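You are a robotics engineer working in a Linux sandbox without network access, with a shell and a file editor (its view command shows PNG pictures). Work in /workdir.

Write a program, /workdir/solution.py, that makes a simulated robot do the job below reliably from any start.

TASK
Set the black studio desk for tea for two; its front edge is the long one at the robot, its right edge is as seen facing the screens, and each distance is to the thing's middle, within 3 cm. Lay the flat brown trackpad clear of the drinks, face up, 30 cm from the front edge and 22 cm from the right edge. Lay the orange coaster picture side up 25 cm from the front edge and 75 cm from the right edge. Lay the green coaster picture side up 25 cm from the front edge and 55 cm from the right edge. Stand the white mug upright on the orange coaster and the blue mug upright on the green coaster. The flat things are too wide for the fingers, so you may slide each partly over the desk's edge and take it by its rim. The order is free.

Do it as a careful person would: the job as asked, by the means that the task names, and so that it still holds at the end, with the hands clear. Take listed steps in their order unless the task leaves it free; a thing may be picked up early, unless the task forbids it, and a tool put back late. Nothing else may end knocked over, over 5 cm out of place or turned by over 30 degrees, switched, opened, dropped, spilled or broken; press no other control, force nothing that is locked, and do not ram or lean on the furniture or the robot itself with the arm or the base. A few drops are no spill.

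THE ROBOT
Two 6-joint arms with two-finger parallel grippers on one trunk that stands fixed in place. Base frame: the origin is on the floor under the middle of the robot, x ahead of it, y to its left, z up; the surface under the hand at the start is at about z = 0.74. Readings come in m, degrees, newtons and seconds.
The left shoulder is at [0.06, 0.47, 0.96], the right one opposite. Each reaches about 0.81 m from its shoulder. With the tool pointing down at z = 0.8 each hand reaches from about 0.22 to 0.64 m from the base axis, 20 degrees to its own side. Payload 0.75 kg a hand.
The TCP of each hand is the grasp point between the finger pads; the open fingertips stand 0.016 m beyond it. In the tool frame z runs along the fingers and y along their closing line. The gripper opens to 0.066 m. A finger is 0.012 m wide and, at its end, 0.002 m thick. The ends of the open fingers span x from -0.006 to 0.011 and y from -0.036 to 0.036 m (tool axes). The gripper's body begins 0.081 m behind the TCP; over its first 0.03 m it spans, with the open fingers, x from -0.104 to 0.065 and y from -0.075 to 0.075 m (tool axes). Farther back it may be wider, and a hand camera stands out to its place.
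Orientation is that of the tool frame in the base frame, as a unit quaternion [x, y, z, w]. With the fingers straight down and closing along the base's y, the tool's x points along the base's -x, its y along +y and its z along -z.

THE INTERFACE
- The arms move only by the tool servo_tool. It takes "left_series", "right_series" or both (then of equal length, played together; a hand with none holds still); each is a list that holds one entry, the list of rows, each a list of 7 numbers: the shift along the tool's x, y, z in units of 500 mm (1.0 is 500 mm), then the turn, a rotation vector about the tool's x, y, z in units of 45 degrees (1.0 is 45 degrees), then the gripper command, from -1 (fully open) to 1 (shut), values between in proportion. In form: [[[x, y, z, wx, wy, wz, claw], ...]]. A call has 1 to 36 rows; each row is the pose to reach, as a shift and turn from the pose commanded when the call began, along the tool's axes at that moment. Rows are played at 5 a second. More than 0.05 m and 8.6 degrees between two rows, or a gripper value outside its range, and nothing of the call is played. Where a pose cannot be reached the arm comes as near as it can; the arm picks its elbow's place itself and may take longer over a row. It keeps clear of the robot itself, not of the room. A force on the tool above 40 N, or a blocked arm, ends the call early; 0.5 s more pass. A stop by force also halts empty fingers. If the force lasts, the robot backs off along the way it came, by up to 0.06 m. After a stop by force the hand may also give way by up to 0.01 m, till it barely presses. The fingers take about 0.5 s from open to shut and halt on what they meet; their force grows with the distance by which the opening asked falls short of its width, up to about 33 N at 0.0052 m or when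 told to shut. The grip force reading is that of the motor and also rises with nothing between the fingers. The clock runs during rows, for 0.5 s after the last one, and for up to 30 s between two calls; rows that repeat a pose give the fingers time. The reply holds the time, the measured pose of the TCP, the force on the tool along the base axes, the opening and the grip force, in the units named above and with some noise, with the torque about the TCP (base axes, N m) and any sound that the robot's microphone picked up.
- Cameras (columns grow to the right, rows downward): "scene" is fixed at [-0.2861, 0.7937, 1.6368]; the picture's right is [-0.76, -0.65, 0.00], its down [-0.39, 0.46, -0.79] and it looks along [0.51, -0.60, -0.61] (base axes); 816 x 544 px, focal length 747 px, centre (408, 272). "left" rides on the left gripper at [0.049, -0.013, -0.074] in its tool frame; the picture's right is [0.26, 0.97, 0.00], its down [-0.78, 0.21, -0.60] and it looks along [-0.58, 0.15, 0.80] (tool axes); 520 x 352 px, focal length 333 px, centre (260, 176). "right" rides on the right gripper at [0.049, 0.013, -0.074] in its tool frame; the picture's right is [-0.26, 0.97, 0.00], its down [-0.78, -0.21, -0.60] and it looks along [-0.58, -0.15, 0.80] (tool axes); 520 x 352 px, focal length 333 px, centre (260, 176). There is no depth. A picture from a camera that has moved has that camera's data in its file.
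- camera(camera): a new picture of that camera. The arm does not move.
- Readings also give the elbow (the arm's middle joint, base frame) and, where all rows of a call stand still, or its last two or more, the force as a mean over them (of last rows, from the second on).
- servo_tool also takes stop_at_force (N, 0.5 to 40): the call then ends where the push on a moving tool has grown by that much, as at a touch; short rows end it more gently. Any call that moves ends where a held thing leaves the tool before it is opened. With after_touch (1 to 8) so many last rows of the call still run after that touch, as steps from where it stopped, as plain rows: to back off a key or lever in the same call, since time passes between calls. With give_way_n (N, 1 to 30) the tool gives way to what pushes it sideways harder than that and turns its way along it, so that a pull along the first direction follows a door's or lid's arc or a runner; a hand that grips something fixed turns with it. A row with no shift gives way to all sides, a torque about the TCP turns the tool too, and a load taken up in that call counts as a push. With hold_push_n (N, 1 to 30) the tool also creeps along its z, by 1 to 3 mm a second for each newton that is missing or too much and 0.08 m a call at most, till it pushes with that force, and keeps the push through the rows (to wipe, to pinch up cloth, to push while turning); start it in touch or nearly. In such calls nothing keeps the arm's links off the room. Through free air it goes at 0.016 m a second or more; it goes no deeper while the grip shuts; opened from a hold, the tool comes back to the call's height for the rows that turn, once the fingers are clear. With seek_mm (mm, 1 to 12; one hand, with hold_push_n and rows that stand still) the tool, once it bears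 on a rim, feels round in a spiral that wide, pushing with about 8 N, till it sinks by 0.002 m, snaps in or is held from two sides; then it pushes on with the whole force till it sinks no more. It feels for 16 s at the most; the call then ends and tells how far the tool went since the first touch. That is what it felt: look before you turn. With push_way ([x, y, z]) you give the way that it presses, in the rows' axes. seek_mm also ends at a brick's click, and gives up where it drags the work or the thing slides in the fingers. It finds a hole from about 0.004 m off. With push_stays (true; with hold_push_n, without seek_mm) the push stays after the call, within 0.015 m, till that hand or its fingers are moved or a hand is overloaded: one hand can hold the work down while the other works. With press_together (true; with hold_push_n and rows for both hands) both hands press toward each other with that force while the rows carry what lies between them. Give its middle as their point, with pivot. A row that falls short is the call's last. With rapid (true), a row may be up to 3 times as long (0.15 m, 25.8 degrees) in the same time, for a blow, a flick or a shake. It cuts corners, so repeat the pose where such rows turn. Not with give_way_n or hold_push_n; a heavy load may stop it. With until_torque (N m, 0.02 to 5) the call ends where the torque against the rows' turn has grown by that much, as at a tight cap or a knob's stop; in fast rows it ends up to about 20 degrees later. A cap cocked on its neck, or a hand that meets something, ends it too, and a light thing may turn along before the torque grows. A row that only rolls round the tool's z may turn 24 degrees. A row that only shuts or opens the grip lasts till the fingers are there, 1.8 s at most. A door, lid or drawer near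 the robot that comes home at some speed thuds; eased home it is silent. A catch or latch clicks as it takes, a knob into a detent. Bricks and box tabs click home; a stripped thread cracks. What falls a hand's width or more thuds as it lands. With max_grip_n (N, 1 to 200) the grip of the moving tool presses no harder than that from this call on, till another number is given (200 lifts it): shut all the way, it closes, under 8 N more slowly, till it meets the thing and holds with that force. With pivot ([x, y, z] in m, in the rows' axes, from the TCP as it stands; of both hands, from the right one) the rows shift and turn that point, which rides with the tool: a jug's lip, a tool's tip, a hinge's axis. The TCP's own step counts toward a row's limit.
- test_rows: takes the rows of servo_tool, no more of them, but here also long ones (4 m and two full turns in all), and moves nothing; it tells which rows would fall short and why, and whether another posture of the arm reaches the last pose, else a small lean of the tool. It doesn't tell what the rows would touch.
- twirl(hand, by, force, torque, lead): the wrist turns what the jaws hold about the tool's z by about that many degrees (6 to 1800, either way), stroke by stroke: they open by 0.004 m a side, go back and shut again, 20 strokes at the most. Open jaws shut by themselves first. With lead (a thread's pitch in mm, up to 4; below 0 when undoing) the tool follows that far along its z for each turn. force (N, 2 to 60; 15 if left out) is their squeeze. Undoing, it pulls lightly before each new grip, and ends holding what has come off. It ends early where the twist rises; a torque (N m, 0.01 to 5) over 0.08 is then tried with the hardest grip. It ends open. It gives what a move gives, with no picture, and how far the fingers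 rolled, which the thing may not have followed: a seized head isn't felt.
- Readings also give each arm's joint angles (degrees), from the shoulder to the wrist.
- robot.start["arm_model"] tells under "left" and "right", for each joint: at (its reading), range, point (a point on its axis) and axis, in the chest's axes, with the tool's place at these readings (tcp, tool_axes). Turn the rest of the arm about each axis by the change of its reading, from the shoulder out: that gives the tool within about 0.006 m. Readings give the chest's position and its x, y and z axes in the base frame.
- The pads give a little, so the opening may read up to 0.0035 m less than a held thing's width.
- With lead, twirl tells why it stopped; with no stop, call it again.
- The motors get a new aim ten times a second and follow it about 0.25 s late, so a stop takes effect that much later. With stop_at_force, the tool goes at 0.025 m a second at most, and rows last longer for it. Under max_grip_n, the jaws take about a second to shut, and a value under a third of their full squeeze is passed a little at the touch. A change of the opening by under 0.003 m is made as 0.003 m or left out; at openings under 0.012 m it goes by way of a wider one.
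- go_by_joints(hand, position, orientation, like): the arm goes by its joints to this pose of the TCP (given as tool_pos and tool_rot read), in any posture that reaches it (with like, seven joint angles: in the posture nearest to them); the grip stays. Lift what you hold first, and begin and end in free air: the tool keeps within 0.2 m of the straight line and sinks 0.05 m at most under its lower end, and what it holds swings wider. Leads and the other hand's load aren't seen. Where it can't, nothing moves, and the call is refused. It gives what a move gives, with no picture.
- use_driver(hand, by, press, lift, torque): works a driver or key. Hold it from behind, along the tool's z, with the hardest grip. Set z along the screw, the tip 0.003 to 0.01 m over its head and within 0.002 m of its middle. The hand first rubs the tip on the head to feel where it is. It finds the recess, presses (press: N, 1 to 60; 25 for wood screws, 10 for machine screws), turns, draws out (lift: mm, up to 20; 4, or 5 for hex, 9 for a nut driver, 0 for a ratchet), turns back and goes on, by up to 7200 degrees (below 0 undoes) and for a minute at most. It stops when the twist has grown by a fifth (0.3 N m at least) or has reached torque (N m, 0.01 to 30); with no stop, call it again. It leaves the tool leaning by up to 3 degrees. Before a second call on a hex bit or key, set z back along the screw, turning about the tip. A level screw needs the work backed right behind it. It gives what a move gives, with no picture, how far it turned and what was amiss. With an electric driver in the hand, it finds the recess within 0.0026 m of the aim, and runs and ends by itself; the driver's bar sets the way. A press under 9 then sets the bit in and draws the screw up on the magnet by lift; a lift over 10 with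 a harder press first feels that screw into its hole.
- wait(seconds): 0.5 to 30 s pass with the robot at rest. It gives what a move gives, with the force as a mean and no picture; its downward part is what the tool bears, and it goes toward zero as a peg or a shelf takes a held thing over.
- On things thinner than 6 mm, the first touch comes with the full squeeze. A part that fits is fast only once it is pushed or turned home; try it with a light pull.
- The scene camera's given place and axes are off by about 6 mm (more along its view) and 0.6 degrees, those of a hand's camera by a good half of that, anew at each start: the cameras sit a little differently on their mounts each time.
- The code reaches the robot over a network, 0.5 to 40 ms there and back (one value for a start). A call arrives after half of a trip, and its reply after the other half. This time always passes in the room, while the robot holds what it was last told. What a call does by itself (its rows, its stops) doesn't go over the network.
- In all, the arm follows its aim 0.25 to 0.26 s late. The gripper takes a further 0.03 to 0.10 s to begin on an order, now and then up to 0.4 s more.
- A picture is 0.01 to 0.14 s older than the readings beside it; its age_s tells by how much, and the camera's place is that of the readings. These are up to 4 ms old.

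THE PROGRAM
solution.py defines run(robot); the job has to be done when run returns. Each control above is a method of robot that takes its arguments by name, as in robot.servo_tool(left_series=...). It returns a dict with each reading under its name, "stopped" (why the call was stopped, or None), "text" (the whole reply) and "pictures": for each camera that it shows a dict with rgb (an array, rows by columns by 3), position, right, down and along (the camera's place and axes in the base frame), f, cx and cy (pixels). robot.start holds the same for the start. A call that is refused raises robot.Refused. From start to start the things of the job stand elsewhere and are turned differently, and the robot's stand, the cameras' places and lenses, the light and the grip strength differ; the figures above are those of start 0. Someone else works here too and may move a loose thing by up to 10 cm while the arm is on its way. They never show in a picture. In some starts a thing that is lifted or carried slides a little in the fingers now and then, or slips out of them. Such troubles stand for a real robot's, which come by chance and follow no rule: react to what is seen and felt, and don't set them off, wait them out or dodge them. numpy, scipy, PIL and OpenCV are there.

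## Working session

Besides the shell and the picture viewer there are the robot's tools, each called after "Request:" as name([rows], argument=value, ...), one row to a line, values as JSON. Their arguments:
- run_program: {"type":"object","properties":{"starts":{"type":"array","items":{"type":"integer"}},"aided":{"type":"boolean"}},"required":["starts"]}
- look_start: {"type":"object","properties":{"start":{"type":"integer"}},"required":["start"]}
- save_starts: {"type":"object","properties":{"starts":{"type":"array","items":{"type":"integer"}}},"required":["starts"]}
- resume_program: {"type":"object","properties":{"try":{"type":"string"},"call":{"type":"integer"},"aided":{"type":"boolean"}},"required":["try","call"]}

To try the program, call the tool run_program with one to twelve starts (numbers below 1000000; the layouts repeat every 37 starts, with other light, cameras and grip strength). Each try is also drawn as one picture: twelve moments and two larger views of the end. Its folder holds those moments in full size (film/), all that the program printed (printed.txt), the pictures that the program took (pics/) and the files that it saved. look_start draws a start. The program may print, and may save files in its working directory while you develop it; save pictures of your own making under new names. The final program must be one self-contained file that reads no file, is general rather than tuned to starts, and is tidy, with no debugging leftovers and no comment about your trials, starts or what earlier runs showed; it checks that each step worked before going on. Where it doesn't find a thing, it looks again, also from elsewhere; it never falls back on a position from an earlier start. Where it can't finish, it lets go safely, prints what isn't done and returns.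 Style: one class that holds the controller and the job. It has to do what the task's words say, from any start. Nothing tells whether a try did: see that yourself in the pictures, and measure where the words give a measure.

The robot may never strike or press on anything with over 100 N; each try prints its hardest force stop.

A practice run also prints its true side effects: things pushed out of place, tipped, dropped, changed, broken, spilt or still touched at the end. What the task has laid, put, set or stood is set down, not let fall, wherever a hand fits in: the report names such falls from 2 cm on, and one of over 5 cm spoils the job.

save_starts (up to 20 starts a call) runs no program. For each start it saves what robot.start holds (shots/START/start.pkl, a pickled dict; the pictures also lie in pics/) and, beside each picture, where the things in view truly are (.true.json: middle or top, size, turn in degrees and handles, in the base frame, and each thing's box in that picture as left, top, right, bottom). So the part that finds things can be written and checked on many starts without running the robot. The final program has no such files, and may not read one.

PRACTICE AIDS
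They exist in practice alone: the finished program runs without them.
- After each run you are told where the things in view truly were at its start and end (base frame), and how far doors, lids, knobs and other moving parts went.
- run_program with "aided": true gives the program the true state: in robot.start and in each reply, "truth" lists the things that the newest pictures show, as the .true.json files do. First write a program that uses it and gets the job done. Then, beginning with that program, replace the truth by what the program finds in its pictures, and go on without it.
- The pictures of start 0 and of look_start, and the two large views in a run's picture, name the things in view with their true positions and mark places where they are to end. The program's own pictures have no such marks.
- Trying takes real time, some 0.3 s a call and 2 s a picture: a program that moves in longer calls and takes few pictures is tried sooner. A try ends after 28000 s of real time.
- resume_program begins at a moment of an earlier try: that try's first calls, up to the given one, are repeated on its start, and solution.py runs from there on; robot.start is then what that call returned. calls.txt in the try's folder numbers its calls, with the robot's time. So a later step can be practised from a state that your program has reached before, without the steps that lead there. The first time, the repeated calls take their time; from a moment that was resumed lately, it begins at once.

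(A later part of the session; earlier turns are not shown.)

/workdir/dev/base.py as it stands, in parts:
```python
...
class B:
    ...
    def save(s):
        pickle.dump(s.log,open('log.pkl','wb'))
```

```bash
cd /workdir && md5sum solution.py && wc -l solution.py && ls runs | tail -30 && cat dev/meas.py && ls runs/019_start110 runs/019_start110/film
```

```text
987eddb5d60e4607045420e2aa085b6b  solution.py
1068 solution.py
016_start54
016_start63
017_start39
017_start41
017_start45
017_start49
017_start54
017_start63
018_start100
018_start101
018_start102
018_start103
018_start104
018_start105
018_start106
018_start107
018_start108
018_start109
019_start110
019_start111
019_start112
019_start113
019_start114
019_start115
019_start116
019_start117
019_start118
019_start119
019_start120
019_start121
import sys,numpy as np
for l in sys.stdin:
    v=l.split()
    if not v: continue
    s=v[0]; v=np.array(v[1:],float); c=v[2:4]-(.355,.64); t,o,g=v[:2],v[4:6],v[6:8]
    ax=lambda m:m[:2]-.019*np.array([np.cos(np.radians(m[2])),np.sin(np.radians(m[2]))])
    n=lambda a:round(float(np.linalg.norm(a))*1e3)
    print(s,'pad',n(t-c-(.3,.22)),'orange',n(o-c-(.25,.75)),'green',n(g-c-(.25,.55)),'| white axis',n(ax(v[8:11])-o),'blue axis',n(ax(v[11:14])-g),'| with handle',n(v[8:10]-o),n(v[11:13]-g))
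runs/019_start110:
calls.txt
film
film.png
pics
printed.txt
solution.py

runs/019_start110/film:
00_0s.png
01_22s.png
02_43s.png
03_53s.png
04_70s.png
05_88s.png
06_105s.png
07_124s.png
08_148s.png
09_165s.png
10_198s.png
11_231s.png
```

```bash
cd /workdir && cat solution.py
```

```text
"""Sets the studio desk for tea for two.

The flat things are pressed with two fingertips and slid to their places; the mugs are pinched by
their wall and carried low over the desk. Everything is measured with the hand cameras. One Kalman
filter holds both the places of the things and the errors of each arm's readings.
"""
from types import SimpleNamespace

import cv2
import numpy as np
from scipy.spatial.transform import Rotation

DESK_Z = 0.74
HANDS = {"left": 1, "right": -1}

# Half length, half width and thickness of the flat things.
FLATS = {"trackpad": (0.08, 0.0575, 0.008),
         "orange coaster": (0.0475, 0.0475, 0.006),
         "green coaster": (0.0475, 0.0475, 0.006)}
# Distances from the desk's front and right edges.
GOALS = {"trackpad": (0.30, 0.22), "orange coaster": (0.25, 0.75), "green coaster": (0.25, 0.55)}
COASTER_OF = {"white mug": "orange coaster", "blue mug": "green coaster"}
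THINGS = (*FLATS, *COASTER_OF)
MUG_RADIUS, MUG_WALL, MUG_HEIGHT = 0.039, 0.0365, 0.095
# A mug may stand tilted on a flat thing's edge. Its place is that of its axis at this height.
GRIP_HEIGHT = 0.075
LIP_RADIUS = {"white mug": 0.04, "blue mug": 0.039}
HANDLE_BEARINGS = np.radians(np.arange(0, 360, 10))
# The weakest change of colour per pixel, in desk brightnesses, that counts as a thing's edge.
EDGE_FLOOR = {"trackpad": 0.035, "orange coaster": 0.1, "green coaster": 0.1, "white mug": 0.08, "blue mug": 0.06}

# Corners of one finger in the tool frame, y counted outward from its pad.
FINGER = np.array([(-.006, 0, .016), (.011, 0, .016), (-.006, .003, .016), (.011, .003, .016),
                   (-.018, 0, -.05), (.018, 0, -.05), (-.018, .03, -.035), (.018, .03, -.035),
                   (-.012, .05, -.03), (.012, .05, -.03)])

# The underside of the gripper's body and its camera.
BODY = np.array([(x, y, -0.081) for x in np.linspace(-0.104, 0.065, 7) for y in np.linspace(-0.075, 0.075, 6)]
                + [(0.065, y, -0.06) for y in (-0.035, 0, 0.035)])
WIDE, PINCH, PRESS = 0.066, 0.043, 0.033
PINCH_DEPTH, HOVER = 0.04, 0.025
# A mug is carried so low that, should it slip, it lands while its wall is still between the fingers.
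CARRY_LIFT, STEP_UP, MOST_SLIP = 0.014, 0.014, 0.015
TRAVEL_Z, VIEW_Z = 0.905, 0.94

# Where the studio's gear stands: from and to the front edge, from and to the right edge, top.
GEAR = {"computer": (0.42, 0.75, 0.14, 0.40, 0.86), "drive": (0.49, 0.75, 0.14, 0.40, 0.98),
        "keyboard": (0.415, 0.75, 0.38, 0.82, 0.765), "mixer": (0.425, 0.75, 0.82, 1.3, 0.855),
        "faders": (0.47, 0.75, 0.82, 1.3, 0.92), "controller": (0.0, 0.14, 0.865, 1.17, 0.795),
        "microphone boom": (-0.05, 0.75, -0.2, 0.09, 1.5)}
PLATFORM_FRONT, PLATFORM_TOP = 0.185, 0.85

# A tool pose is x, y, z, yaw and lean.
PARKED = {"left": (0.28, 0.38, 1.0, 0, 0), "right": (0.25, -0.33, 1.0, 0, 0)}
SURVEY = {"right": [(0.28, -0.22, 1.0, 0, -15), (0.33, -0.22, 0.98, 70, -5), (0.33, -0.2, 1.0, -90, 0)],
          "left": [(0.36, 0.36, 1.02, 0, -5), (0.32, 0.24, 1.0, -90, -5), (0.28, 0.1, 1.0, 0, -15)]}

# The filter's state: six joint offsets and the camera's seat for each arm, x, y and turn (a mug's tilt)
# for each thing and for the sighting being fitted, and the camera's error in the newest picture alone.
SLOT = {"left": slice(0, 12), "right": slice(12, 24),
        **{name: slice(24 + 3 * i, 27 + 3 * i) for i, name in enumerate(THINGS)},
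        "sighting": slice(39, 42), "picture": slice(42, 48)}
STATE_SIZE = 48


def unit(vector):
    return vector / (np.linalg.norm(vector, axis=-1, keepdims=True) + 1e-12)


def ramp(value, low, high):
    return np.clip((value - low) / (high - low), 0, 1)


def heading(angle):
    return np.stack([np.cos(angle), np.sin(angle)], -1)


def turned(points, angle):
    """Points (..., 2 or 3) turned about the vertical."""
    x, y, *rest = np.moveaxis(np.asarray(points, float), -1, 0)
    cos, sin = np.cos(angle), np.sin(angle)
    return np.stack(np.broadcast_arrays(cos * x - sin * y, sin * x + cos * y, *rest), -1)


def tool_axes(yaw, lean):
    """The tool with its closing line level and its fingers leaning by `lean` toward `yaw` (degrees)."""
    cy, sy, cl, sl = (f(np.radians(a)) for a in (yaw, lean) for f in (np.cos, np.sin))
    return np.array([[-cy * cl, -sy, cy * sl], [-sy * cl, cy, sy * sl], [-sl, 0, -cl]])


def raised(pose, height):
    """The tool pose drawn up by that height, and back the more the fingers lean."""
    return pose + height * np.r_[-pose[4] / 100 * heading(np.radians(pose[3])), 1, 0, 0]


def above(pose):
    """The tool pose drawn up to the height at which the hand passes over the mugs."""
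    return raised(pose, max(TRAVEL_Z - pose[2], 0))


class TeaSetter:
    def __init__(self, robot):
        self.robot = robot
        self.reading = robot.start
        self.shoulder, self.links = {}, {}
        for hand in HANDS:
            model = robot.start["arm_model"][hand]
            chain = np.array([model["point"][1], model["point"][3], model["point"][5], model["tcp"]])
            self.shoulder[hand] = chain[0] + robot.start["chest position"]
            self.links[hand] = np.linalg.norm(np.diff(chain, axis=0), axis=1)
        self.state = np.zeros(STATE_SIZE)
        self.cov = np.eye(STATE_SIZE)
        for hand in HANDS:
            self.forget_arm(hand)
        self.known = set()
        self.handle_votes = {mug: np.zeros(len(HANDLE_BEARINGS)) for mug in COASTER_OF}
        self.desk_colours = {hand: [] for hand in HANDS}
        self.desk_views = []
        self.corner = None
        self.tries = dict.fromkeys(THINGS, 0)
        self.doubted = set()
        self.commanded_axes = {hand: self.read_pose(hand)[1] for hand in HANDS}
        self.opening = dict.fromkeys(HANDS, WIDE)
        self.camera_seat = {}
        for hand in HANDS:
            position, axes = self.read_pose(hand)
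            self.camera_seat[hand] = (robot.start["pictures"][hand]["position"] - position) @ axes

    # ---------------------------------------------------------------- the arms' geometry

    def read_pose(self, hand):
        return (np.array(self.reading[hand + "_tool_pos"]),
                Rotation.from_quat(self.reading[hand + "_tool_rot"]).as_matrix())

    def posture(self, hand, position, axes):
        """The joints' axes and places for a tool pose, with the arm's stretch and the wrist's bend."""
        upper, fore, tool = self.links[hand]
        shoulder, wrist = self.shoulder[hand], position - tool * axes[:, 2]
        stretch = np.linalg.norm(wrist - shoulder)
        out = (wrist - shoulder) / stretch
        hinge = unit(np.array([-out[1], out[0], 0]))
        along = (upper ** 2 - fore ** 2 + stretch ** 2) / (2 * stretch)
        elbow = shoulder + along * out + np.sqrt(max(upper ** 2 - along ** 2, 0)) * np.cross(out, hinge)
        forearm = unit(wrist - elbow)
        bend_axis = unit(np.cross(forearm, axes[:, 2])) * np.copysign(1, self.reading[hand + "_joint angles"][5])
        return SimpleNamespace(axes=np.array([(0, 0, 1), hinge, hinge, forearm, bend_axis, axes[:, 2]]),
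                               points=np.array([shoulder, shoulder, elbow, wrist, wrist, wrist]),
                               stretch=stretch, bend=np.degrees(np.arccos(np.clip(forearm @ axes[:, 2], -1, 1))))

    def joint_effects(self, hand, position, axes):
        """How each joint's offset turns (rows 0-2) and shifts (rows 3-5) the tool."""
        joints = self.posture(hand, position, axes)
        return np.vstack([joints.axes.T, np.cross(joints.axes, position - joints.points).T])

    # ---------------------------------------------------------------- the filter

    def reset(self, key, mean, spread):
        slot = SLOT[key]
        self.state[slot] = mean
        self.cov[slot, :] = self.cov[:, slot] = 0
        self.cov[slot, slot] = np.diag(np.square(spread))

    def condition(self, rows, spread):
        """Tells the filter that rows @ state is zero."""
        gain = np.linalg.solve(rows @ self.cov @ rows.T + np.diag(np.square(spread)), rows @ self.cov).T
        self.state = self.state - gain @ rows @ self.state
        self.cov = self.cov - gain @ rows @ self.cov

    def forget_arm(self, hand):
        """The joints may be off by degrees, yet the fingertips only by millimetres."""
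        self.reset(hand, 0, [np.radians(3)] * 6 + [np.radians(0.4)] * 3 + [0.003] * 3)
        rows = np.zeros((3, STATE_SIZE))
        place = np.array([0.42, 0.15 * HANDS[hand], 0.85])
        rows[:, SLOT[hand]][:, :6] = self.joint_effects(hand, place, tool_axes(0, 0))[3:]
        self.condition(rows, [0.007] * 3)

    def place(self, name):
        return self.state[SLOT[name]].copy()

    # ---------------------------------------------------------------- pictures

    def make_view(self, hand, picture):
        """A picture, balanced so that the desk is grey and of brightness 1, with its camera's data."""
        position, axes = self.read_pose(hand)
        view = SimpleNamespace(hand=hand, tcp=position, focal=picture["f"],
                               centre=np.array([picture["cx"], picture["cy"]]) - 0.5,
                               read_eye=np.array(picture["position"]),
                               read_axes=np.array([picture["right"], picture["down"], picture["along"]]))
        view.effects = np.hstack([self.joint_effects(hand, position, axes), np.kron(np.eye(2), axes)])
        view.eye, view.axes = view.read_eye, view.read_axes
        rgb = np.asarray(picture["rgb"], np.float32)
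        view.frame = np.pad(np.ones(np.subtract(rgb.shape[:2], 6), np.uint8), 3)
        view.open = view.frame.copy()
        for finger in self.fingers(self.reading[hand + "_grip_width"]):
            self.blank(view.open, self.project(view, finger @ axes.T + position), 12)
        self.desk_colours[hand].append(np.percentile(rgb[view.open > 0], 40, axis=0) + 1)
        colours = np.array(self.desk_colours[hand][:4])
        desk = np.median(colours / colours.mean(1, keepdims=True), 0) * np.median(colours.mean(1))
        view.image = cv2.GaussianBlur(rgb / desk.astype(np.float32), (0, 0), 1.0)
        self.aim_view(view, self.state, own_error=False)
        return view

    @staticmethod
    def fingers(opening):
        return [(FINGER + (0, opening / 2, 0)) * (1, side, 1) for side in (-1, 1)]

    @staticmethod
    def blank(mask, pixels, margin):
        hull = cv2.convexHull(np.clip(pixels, -5000, 5000).astype(np.int32))
        cv2.fillConvexPoly(mask, hull, 0)
        cv2.polylines(mask, [hull], True, 0, 2 * margin)

    @staticmethod
    def aim_view(view, state, own_error=True):
        """Puts the view's camera where the state says it truly was."""
        error = view.effects @ state[SLOT[view.hand]] + own_error * state[SLOT["picture"]]
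        turn = Rotation.from_rotvec(error[:3]).as_matrix()
        view.pivot = view.tcp + error[3:]
        view.eye = view.pivot + turn @ (view.read_eye - view.tcp)
        view.axes = view.read_axes @ turn.T

    @staticmethod
    def project(view, points):
        local = (points - view.eye) @ view.axes.T
        return view.centre + view.focal * local[..., :2] / np.maximum(local[..., 2:], 0.005)

    @staticmethod
    def pick(image, pixels, *layer):
        """The image's values at the nearest pixels; those outside it get the border's."""
        column = np.clip(np.rint(pixels[..., 0]), 0, image.shape[1] - 1).astype(int)
        row = np.clip(np.rint(pixels[..., 1]), 0, image.shape[0] - 1).astype(int)
        return image[(row, column, *layer)]

    @staticmethod
    def likeness(view, name):
        """How well each pixel's colour fits the thing, from 0 to 1."""
        red, green, blue = cv2.split(cv2.GaussianBlur(view.image, (0, 0), 1.2))
        top = np.maximum(np.maximum(red, green), blue) + 0.2
        bluish = ramp((blue - np.maximum(red, green)) / top, 0.1, 0.22)
        least = np.minimum(np.minimum(red, green), blue)
        white = ramp(least, 1.5, 2.2) * ramp(least / top, 0.68, 0.78)
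        if name == "trackpad":
            return ramp(red - green - np.maximum(green - blue, 0), 0, 0.18) * ramp((red - green) / top, 0.36, 0.28)
        if name == "orange coaster":
            return ramp((red - green) / top, 0.12, 0.25) * ramp(red, 1.4, 1.9)
        if name == "green coaster":
            return np.maximum(ramp((green - np.maximum(red, blue)) / top, 0.03, 0.12), 0.6 * bluish)
        if name == "floor":
            return ramp((green - blue) / top, 0.06, 0.11) * ramp(green, 0.9, 1.4)
        return bluish if name == "blue mug" else white

    @staticmethod
    def edge_layers(view, floor):
        """For each of twelve directions of the normal, how clear an edge lies at or near each pixel."""
        dx, dy = (cv2.Sobel(view.image, cv2.CV_32F, *order) / 8 for order in ((1, 0), (0, 1)))
        xx, xy, yy = (cv2.GaussianBlur((a * b).mean(2), (0, 0), 1.0) for a, b in ((dx, dx), (dx, dy), (dy, dy)))
        across = [np.sqrt(np.maximum(c * c * xx + 2 * c * s * xy + s * s * yy, 0))
                  for c, s in heading(np.arange(12) * np.pi / 12).astype(np.float32)]
        layers = [ramp(across[k] - 2 * across[k - 6], 0.2 * floor, floor) for k in range(12)]
        return np.dstack([cv2.GaussianBlur(cv2.dilate(layer, np.ones((5, 5))), (0, 0), 1.5) for layer in layers])

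    # ---------------------------------------------------------------- the things' shapes

    def footing(self, name, places):
        """At each place: the height of the thing's base, and the way it can tilt off a flat thing's edge."""
        height, way = np.full(places.shape[:-1], DESK_Z), np.zeros(places.shape[:-1] + (2,))
        if name in FLATS:
            return height, way
        for flat in self.known & set(FLATS):
            *half, thickness = FLATS[flat]
            x, y, turn = self.place(flat)
            local, firm = turned(places[..., :2] - (x, y), -turn), np.subtract(half, 0.01)
            outward = local - np.clip(local, -firm, firm)
            # How many radii the mug's axis lies beyond the edge.
            beyond = np.maximum(np.linalg.norm(outward, axis=-1) - 0.01, 0) / MUG_RADIUS
            height = np.where(beyond < 1.1, DESK_Z + thickness / (1 + beyond), height)
            way = np.where(beyond[..., None] < 1.1, turned(unit(outward), turn), way)
        return height, way

    def foot(self, name, places):
        return self.footing(name, places)[0]

    def shape(self, name, places, eye):
        """For each place: points on the outline as seen from the eye, the outline's direction there,
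        points that have the thing's colour and points just beside the thing."""
        height, way = self.footing(name, places)
        tilt = way * places[:, 2:]
        if name in FLATS:
            *half, thickness = FLATS[name]
            steps = np.linspace(-0.88, 0.88, 16)
            sides = [turned(np.c_[np.ones(16), steps], k * np.pi / 2) for k in range(4)]
            rim = np.vstack(sides) * half
            course = np.repeat([(0, 1, 0), (-1, 0, 0), (0, -1, 0), (1, 0, 0)], 16, 0)
< truncated lines 294-770 >
...pening[hand] / WIDE] for position, axes in part]
            options = {"hold_push_n": push, "push_way": (-frame[2]).tolist()} if push else {}
            self.reading = self.robot.servo_tool(**{hand + "_series": [np.array(rows).tolist()]}, **options)
            axes = self.read_pose(hand)[1]
            astray = Rotation.from_matrix(axes.T @ part[-1][1]).magnitude() > np.radians(6)
            self.commanded_axes[hand] = axes if self.reading["stopped"] or astray else part[-1][1]
            if self.reading["stopped"]:
                return False
        return True

    def move(self, hand, pose, step=0.035, **options):
        """Shifts the command by what the tool still lacks to the pose, and so never drives it too far."""
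        start = self.pose(hand)
        count = int(max(np.linalg.norm((pose - start)[:3]) / step, np.abs(pose - start)[3:].sum() / 6)) + 1
        path = [(self.read_pose(hand)[0], self.commanded_axes[hand])]
        for true in np.linspace(start, pose, count + 1)[1:]:
            turn, error = self.tool_error(hand, true[:3], tool_axes(*true[3:]))
            position, axes = path[-1]
            shift = true[:3] - error - position
            swing = Rotation.from_matrix(axes.T @ turn.T @ tool_axes(*true[3:])).as_rotvec()
            pieces = int(max(np.linalg.norm(swing) / np.radians(8), np.linalg.norm(shift) / 0.045)) + 1
            path += [(position + part * shift, axes @ Rotation.from_rotvec(part * swing).as_matrix())
                     for part in np.linspace(0, 1, pieces + 1)[1:]]
        return self.play(hand, path[1:], **options)

    def reach(self, hand, pose, within=0.004, step=0.035, rounds=4):
        """Moves to the pose, making up for the soft joints. Returns whether the tool got there."""
        for _ in range(rounds):
            if not self.move(hand, pose, step=step):
                return False
            if np.linalg.norm(self.pose(hand)[:3] - pose[:3]) < within:
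                break
        return np.linalg.norm(self.pose(hand)[:3] - pose[:3]) < within + 0.008

    def lift_off(self, hand):
        """Raises the arm by its shoulder alone. In a straight lift the wrist would turn while the shoulder
        still sticks, and the fingers would drag along what they touch."""
        position, axes, shoulder = self.read_pose(hand)[0], self.commanded_axes[hand], self.shoulder[hand]
        hinge = self.posture(hand, position, axes).axes[1]
        turns = Rotation.from_rotvec(np.outer(np.radians([-2, -4, -5.5, -7]), hinge)).as_matrix()
        self.play(hand, [(shoulder + turn @ (position - shoulder), turn @ axes) for turn in turns], hold=0)

    def rise(self, hand):
        """Takes the hand up over the mugs' height and opens it."""
        if self.pose(hand)[2] < TRAVEL_Z - 0.05:
            self.lift_off(hand)
        clear = above(self.pose(hand))
        for _ in range(4):
            if self.pose(hand)[2] > TRAVEL_Z - 0.012:
                break
            self.move(hand, clear + (0, 0, 0.005, 0, 0), step=0.025)
        if self.opening[hand] != WIDE:
            self.play(hand, opening=WIDE, hold=2)

    def travel(self, hand, pose, alone=False):
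        """Takes the empty hand to a pose above the things, with the other hand parked."""
        other = "left" if hand == "right" else "right"
        if not alone and np.linalg.norm(self.pose(other)[:3] - PARKED[other][:3]) > 0.05:
            self.travel(other, PARKED[other], alone=True)
        for _ in range(3):
            self.rise(hand)
            if self.reach(hand, np.array(pose, float), within=0.025, rounds=2):
                return True
        return False

    # ---------------------------------------------------------------- handling the things

    def is_there(self, plan):
        """Looks whether the thing is still where the hand is going. If it is not made out, that counts
        as a no only once: it is then looked up anew from above."""
        verdict = self.look(plan.hand).verdicts[plan.name]
        if verdict is None and plan.name not in self.doubted:
            self.doubted.add(plan.name)
            return False
        return verdict != "moved"

    def approach(self, plan, opening, heights):
        """Lowers the fingers through these heights over the grip, with a look before each step."""
        name, hand = plan.name, plan.hand
        hover = raised(self.grip_pose(plan, self.place(name)), heights[0])
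        if not (self.travel(hand, above(hover)) and self.reach(hand, hover, within=0.01, rounds=2)):
            return False
        for height in heights[1:]:
            if not self.is_there(plan):
                return False
            self.opening[hand] = opening
            pose = raised(self.grip_pose(plan, self.place(name)), height)
            if not self.reach(hand, pose, within=0.006 if height else 0.004, step=0.012, rounds=3):
                return False
        return True

    def expect(self, plan, start):
        """Notes where the thing should now be, going by the hand's way since `start`."""
        place = self.place(plan.name)
        place[:2] += self.pose(plan.hand)[:2] - start[:2]
        if plan.name in COASTER_OF:
            place[2] = 0
            self.handle_votes[plan.name] *= 0.3
        self.reset(plan.name, place, (0.01, 0.01, 0.2))
        self.doubted.discard(plan.name)

    def slide(self, plan):
        """Presses the flat thing with two fingertips and slides it to the plan's goal."""
        name, hand = plan.name, plan.hand
        if not self.approach(plan, PRESS, (HOVER, 0.008)):
            return
        push = min(8 + 3 * (name == "trackpad") + 2 * self.tries[name], 16)
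        grip = self.grip_pose(plan, self.place(name))
        if not self.play(hand, hold=10, push=push):
            return
        start = self.pose(hand)
        end = self.grip_pose(plan, plan.goal, 1) + (start - grip) * (1, 1, 1, 0, 0)
        for _ in range(4):
            if not self.move(hand, end, step=0.01, hold=2, push=push):
                break
            end[2] = self.pose(hand)[2]
            if np.linalg.norm(self.pose(hand)[:2] - end[:2]) < 0.004:
                break
        self.expect(plan, start)

    def holds(self, hand):
        return 0.0015 < self.reading[hand + "_grip_width"] < 0.013

    def is_borne(self, hand):
        """Whether something pushes up on the hand or on what it holds."""
        return self.reading[hand + "_wrist_force"][2] > 7

    def carry(self, plan):
        """Pinches the mug's wall, carries it low over the desk and sets it down at the plan's goal."""
        name, hand = plan.name, plan.hand
        if not (self.approach(plan, PINCH, (PINCH_DEPTH + HOVER, PINCH_DEPTH + 0.006, 0)) and self.is_there(plan)):
            return
        grip = self.grip_pose(plan, self.place(name))
        if self.pose(hand)[2] > grip[2] + 0.008:
            return
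        self.play(hand, opening=0, hold=4)
        start = self.pose(hand)
        if self.holds(hand):
            self.bring(plan, grip, start)
        self.set_down(hand)
        self.expect(plan, start)

    def glance(self, hand):
        return self.make_view(hand, self.robot.camera(camera=hand)["pictures"][hand])

    def slippage(self, mug, held):
        """How far the mug has slid down in the fingers since the view `held`, going by the edges of its lip."""
        place, drops = self.place(mug), np.arange(0, PINCH_DEPTH, 0.002)
        ring = heading(np.radians(np.arange(0, 360, 4)))
        band = place[:2] + np.vstack([radius * ring for radius in np.arange(0.026, 0.05, 0.001)])
        lip = np.c_[band, np.full(len(band), self.foot(mug, place) + MUG_HEIGHT)]
        pixels = self.project(held, lip - drops[:, None, None] * (0, 0, 1))
        views = held, self.glance(held.hand)
        # Blue stands out from the fingers, whereas white in their shade does not.
        if mug == "blue mug":
            images, mask = [self.likeness(view, mug) for view in views], held.frame
        else:
            images, mask = [np.sqrt(view.image) for view in views], held.open
        seen = (self.pick(mask, pixels) * self.pick(mask, pixels[0]))[..., None]
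        before, now = (np.dstack(np.gradient(cv2.GaussianBlur(image, (0, 0), 7), axis=(0, 1))) for image in images)
        before, now = self.pick(before, pixels[0]), self.pick(now, pixels) * seen
        match = (before * now).sum((1, 2)) / (np.linalg.norm(now, axis=(1, 2)) + 1e-9)
        return drops[match.argmax()]

    def bring(self, plan, grip, start):
        """Takes the held mug to just over the goal, in short legs that keep its height, and steps it up
        before a flat thing. Ends at a stop, or when the mug has slid far or is gone."""
        name, hand = plan.name, plan.hand
        place, shoulder, along = self.place(name)[:2], self.shoulder[hand][:2], heading(np.radians(plan.yaw))
        end = self.grip_pose(plan, plan.goal)
        # The mug creeps outward a little as it is set down.
        end[:2] += along * (along @ (start - grip)[:2]) - 0.005 * unit(plan.goal - shoulder)
        end[2] += start[2] - grip[2]
        low = start[2] + DESK_Z - self.foot(name, place) + CARRY_LIFT
        flats = self.blocks({flat: self.place(flat) for flat in self.known & set(FLATS)})
        way = np.linspace(start[:2], end[:2], int(np.linalg.norm(end[:2] - start[:2]) / 0.018) + 2)
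        held = self.glance(hand)
        height = slack = slip = 0
        for here, there in zip(way, way[1:]):
            near_flat = self.gap(np.r_[place + there - way[0], 0][None], flats) < MUG_RADIUS + 0.012
            drags = height and self.is_borne(hand)
            slip = max(slip, self.slippage(name, held)) if near_flat else slip
            if slip > MOST_SLIP:
                return
            wanted = max(low + (STEP_UP + slip / 2) * near_flat, height + 0.006 * drags)
            if wanted > height + 0.003:
                height, slack = wanted, 0.03 * np.linalg.norm(here - shoulder)
                if not self.reach(hand, np.r_[here, height, end[3:]], step=0.012, rounds=6):
                    return
            # Going outward lowers the shoulder, whose friction must first be turned round.
            sink = slack * (np.linalg.norm(there - shoulder) > np.linalg.norm(here - shoulder) + 0.002)
            slack -= sink
            if not (self.holds(hand) and self.move(hand, np.r_[there, height - sink, end[3:]], step=0.01, hold=0)):
                return
        for _ in range(5):
            target = end + (0, 0, max(slip, 0.004) - slack, 0, 0)
            arrived = self.is_borne(hand) or np.linalg.norm(self.pose(hand)[:3] - target[:3]) < 0.003
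            if arrived or not (self.holds(hand) and self.move(hand, target, step=0.008)):
                return
            slack = 0

    def set_down(self, hand):
        """Lowers a held mug until it sinks no more, and lets go."""
        heights = []
        while self.holds(hand) and len(heights) < 5 and (len(heights) < 2 or heights[-1] < heights[-2] - 0.002):
            self.play(hand, hold=5 if heights else 10, push=4)
            heights.append(self.pose(hand)[2])
        if self.reading[hand + "_grip_width"] > 0.0015:
            self.play(hand, opening=PINCH, hold=3)

    # ---------------------------------------------------------------- the job

    def goal(self, name):
        """Where the thing is to end. A mug's axis goes a little off centre, to balance its handle."""
        if name in FLATS:
            return self.corner + GOALS[name]
        return self.place(COASTER_OF[name])[:2] - 0.003 * heading(self.handle_bearings(name)).mean(0)

    def miss(self, name):
        if self.corner is None or not {name, COASTER_OF.get(name, name)} <= self.known:
            return np.inf
        return np.linalg.norm(self.place(name)[:2] - self.goal(name))

    def is_done(self, name):
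        """Near enough, by a measure that eases with each try and for a coaster that bears its mug."""
        loaded = any(coaster == name and self.miss(mug) < 0.03 for mug, coaster in COASTER_OF.items())
        return self.miss(name) < (0.02 if loaded else min(0.008 + 0.003 * self.tries[name], 0.02))

    def open_jobs(self):
        """What can be done next: coasters, then mugs whose coaster is in place, then the trackpad."""
        order = (*COASTER_OF.values(), *COASTER_OF, "trackpad")
        return [name for name in order if name in self.known and not self.is_done(name) and self.tries[name] < 7
                and (name in FLATS or self.is_done(COASTER_OF[name]))]

    def next_plan(self):
        self.locate_desk()
        places = {name: self.place(name) for name in self.known}
        for name in self.open_jobs():
            plan = self.plan(name, self.goal(name), places) or self.detour(name, places)
            if plan:
                return plan
        return None

    def set_the_desk(self):
        """Moves one thing after another, looking at it before and after, and at all of them in the end."""
        if not self.survey():
            self.corner = None
            print("The desk's edges were not found, so nothing was moved.")
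            return
        for name in THINGS:
            if name not in self.known:
                self.find(name)
        checked, in_view = False, None
        for _ in range(60):
            plan = self.next_plan()
            if plan is None and checked:
                return
            if plan is None:
                for name in ("trackpad", "blue mug", "green coaster", "orange coaster", "white mug"):
                    self.find(name)
                checked, in_view = True, None
            elif in_view != plan.name:
                self.find(plan.name, plan.hand)
                in_view = plan.name
            else:
                (self.slide if plan.name in FLATS else self.carry)(plan)
                self.tries[plan.name] += 1
                self.rise(plan.hand)
                self.find(plan.name, plan.hand)
                checked = False

    def withdraw(self):
        """Sets down what a hand still holds and parks both hands."""
        for hand in HANDS:
            if self.opening[hand] == 0:
                self.set_down(hand)
            self.rise(hand)
        for hand in HANDS:
            self.travel(hand, PARKED[hand], alone=True)

    def report(self):
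        for name in THINGS:
            miss = self.miss(name)
            if miss == np.inf:
                print(f"Not done: the {name}, as it or its place was not found.")
            else:
                print(f"{'Done' if miss < 0.025 else 'Not done'}: the {name} is {miss * 100:.1f} cm from its place.")

    def run(self):
        for stage in (self.set_the_desk, self.withdraw):
            try:
                stage()
            except (self.robot.Refused, np.linalg.LinAlgError) as trouble:
                print("Broken off:", trouble)
        self.report()


def run(robot):
    TeaSetter(robot).run()
```

```bash
cd /workdir && for s in 110 111 112 113 114 115 116 117 118 119 120 121; do echo "== $s"; cat runs/019_start$s/printed.txt; cmp runs/019_start$s/solution.py solution.py; done; python3 - <<'E'
from PIL import Image, ImageDraw
import glob
ims=[]
for s in range(110,122):
    f=sorted(glob.glob(f'/workdir/runs/019_start{s}/film/*.png'))[-1]
    im=Image.open(f).convert('RGB'); print(im.size)
    ImageDraw.Draw(im).text((8,8),str(s),fill=(255,255,0))
    ims.append(im)
w,h=ims[0].size
for k in range(2):
    M=Image.new('RGB',(w*2,h*3))
    for i,im in enumerate(ims[6*k:6*k+6]):
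        M.paste(im,((i%2)*w,(i//2)*h))
    M.save(f'/workdir/dev/end_mosaic_019_{k}.png')
E
```

```text
== 110
Done: the trackpad is 0.6 cm from its place.
Done: the orange coaster is 0.6 cm from its place.
Done: the green coaster is 0.6 cm from its place.
Done: the white mug is 0.6 cm from its place.
Done: the blue mug is 0.3 cm from its place.
== 111
Done: the trackpad is 0.7 cm from its place.
Done: the orange coaster is 0.4 cm from its place.
Done: the green coaster is 0.2 cm from its place.
Done: the white mug is 0.5 cm from its place.
Done: the blue mug is 0.4 cm from its place.
== 112
Done: the trackpad is 0.6 cm from its place.
Done: the orange coaster is 0.9 cm from its place.
Done: the green coaster is 0.9 cm from its place.
Done: the white mug is 0.5 cm from its place.
Done: the blue mug is 0.9 cm from its place.
== 113
Done: the trackpad is 0.6 cm from its place.
Done: the orange coaster is 0.9 cm from its place.
Done: the green coaster is 0.7 cm from its place.
Done: the white mug is 0.4 cm from its place.
Done: the blue mug is 0.1 cm from its place.
== 114
Done: the trackpad is 0.8 cm from its place.
Done: the orange coaster is 0.8 cm from its place.
Done: the green coaster is 1.1 cm from its place.
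Done: the white mug is 0.1 cm from its place.
Done: the blue mug is 0.5 cm from its place.
== 115
Done: the trackpad is 0.5 cm from its place.
Done: the orange coaster is 0.6 cm from its place.
Done: the green coaster is 0.9 cm from its place.
Done: the white mug is 0.5 cm from its place.
Done: the blue mug is 0.3 cm from its place.
== 116
Done: the trackpad is 0.5 cm from its place.
Done: the orange coaster is 0.5 cm from its place.
Done: the green coaster is 0.2 cm from its place.
Done: the white mug is 0.3 cm from its place.
Done: the blue mug is 0.7 cm from its place.
== 117
Done: the trackpad is 0.8 cm from its place.
Done: the orange coaster is 0.1 cm from its place.
Done: the green coaster is 0.3 cm from its place.
Done: the white mug is 0.2 cm from its place.
Done: the blue mug is 0.4 cm from its place.
== 118
Done: the trackpad is 0.7 cm from its place.
Done: the orange coaster is 0.4 cm from its place.
Done: the green coaster is 0.4 cm from its place.
Done: the white mug is 0.3 cm from its place.
Done: the blue mug is 0.2 cm from its place.
== 119
Done: the trackpad is 0.5 cm from its place.
Done: the orange coaster is 0.4 cm from its place.
Done: the green coaster is 0.2 cm from its place.
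Done: the white mug is 0.3 cm from its place.
Done: the blue mug is 0.9 cm from its place.
== 120
Done: the trackpad is 0.6 cm from its place.
Done: the orange coaster is 0.1 cm from its place.
Done: the green coaster is 0.8 cm from its place.
Done: the white mug is 0.5 cm from its place.
Done: the blue mug is 1.0 cm from its place.
== 121
Done: the trackpad is 0.6 cm from its place.
Done: the orange coaster is 0.5 cm from its place.
Done: the green coaster is 0.2 cm from its place.
Done: the white mug is 0.6 cm from its place.
Done: the blue mug is 0.9 cm from its place.
(640, 400)
(640, 400)
(640, 400)
(640, 400)
(640, 400)
(640, 400)
(640, 400)
(640, 400)
(640, 400)
(640, 400)
(640, 400)
(640, 400)
```

View /workdir/dev/end_mosaic_019_0.png

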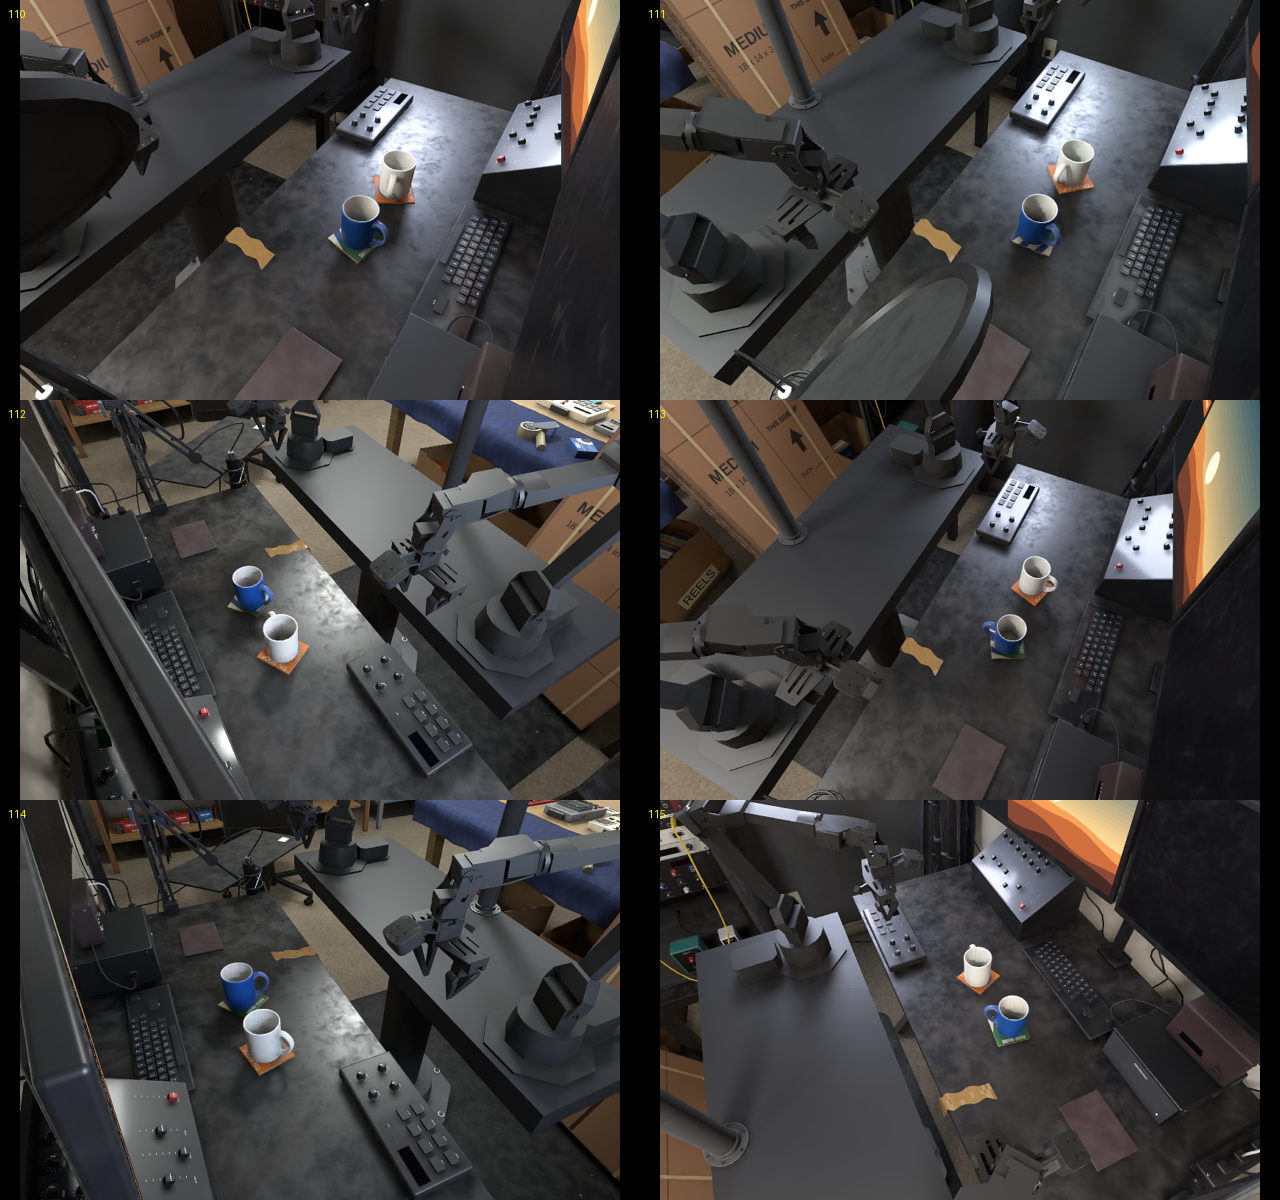

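View /workdir/dev/end_mosaic_019_1.png

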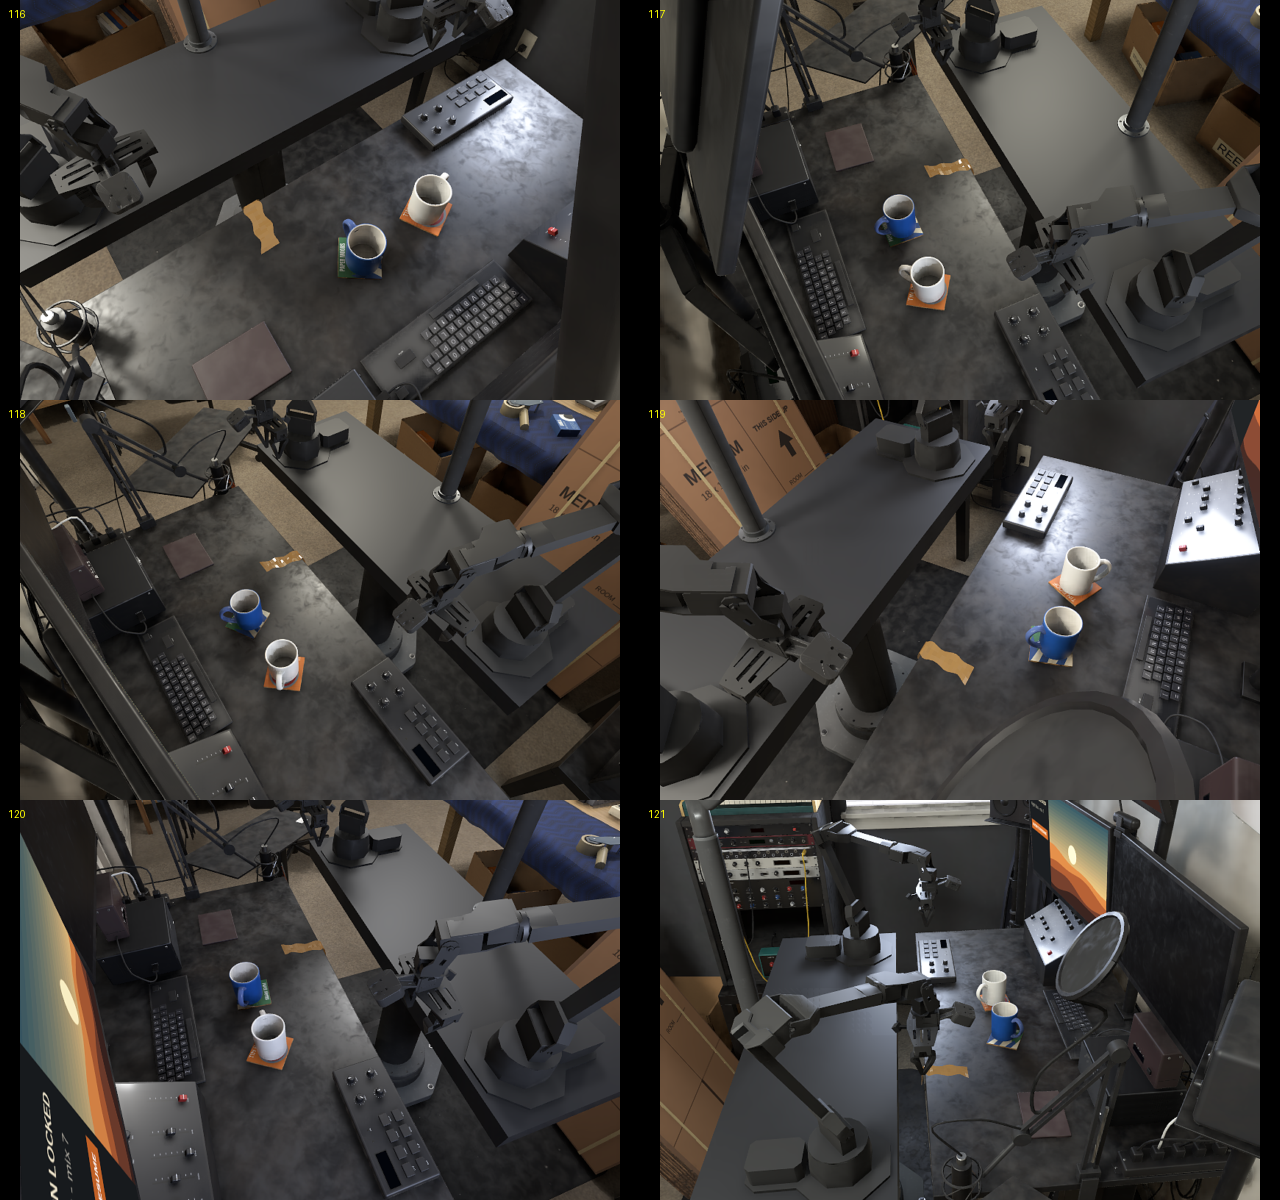

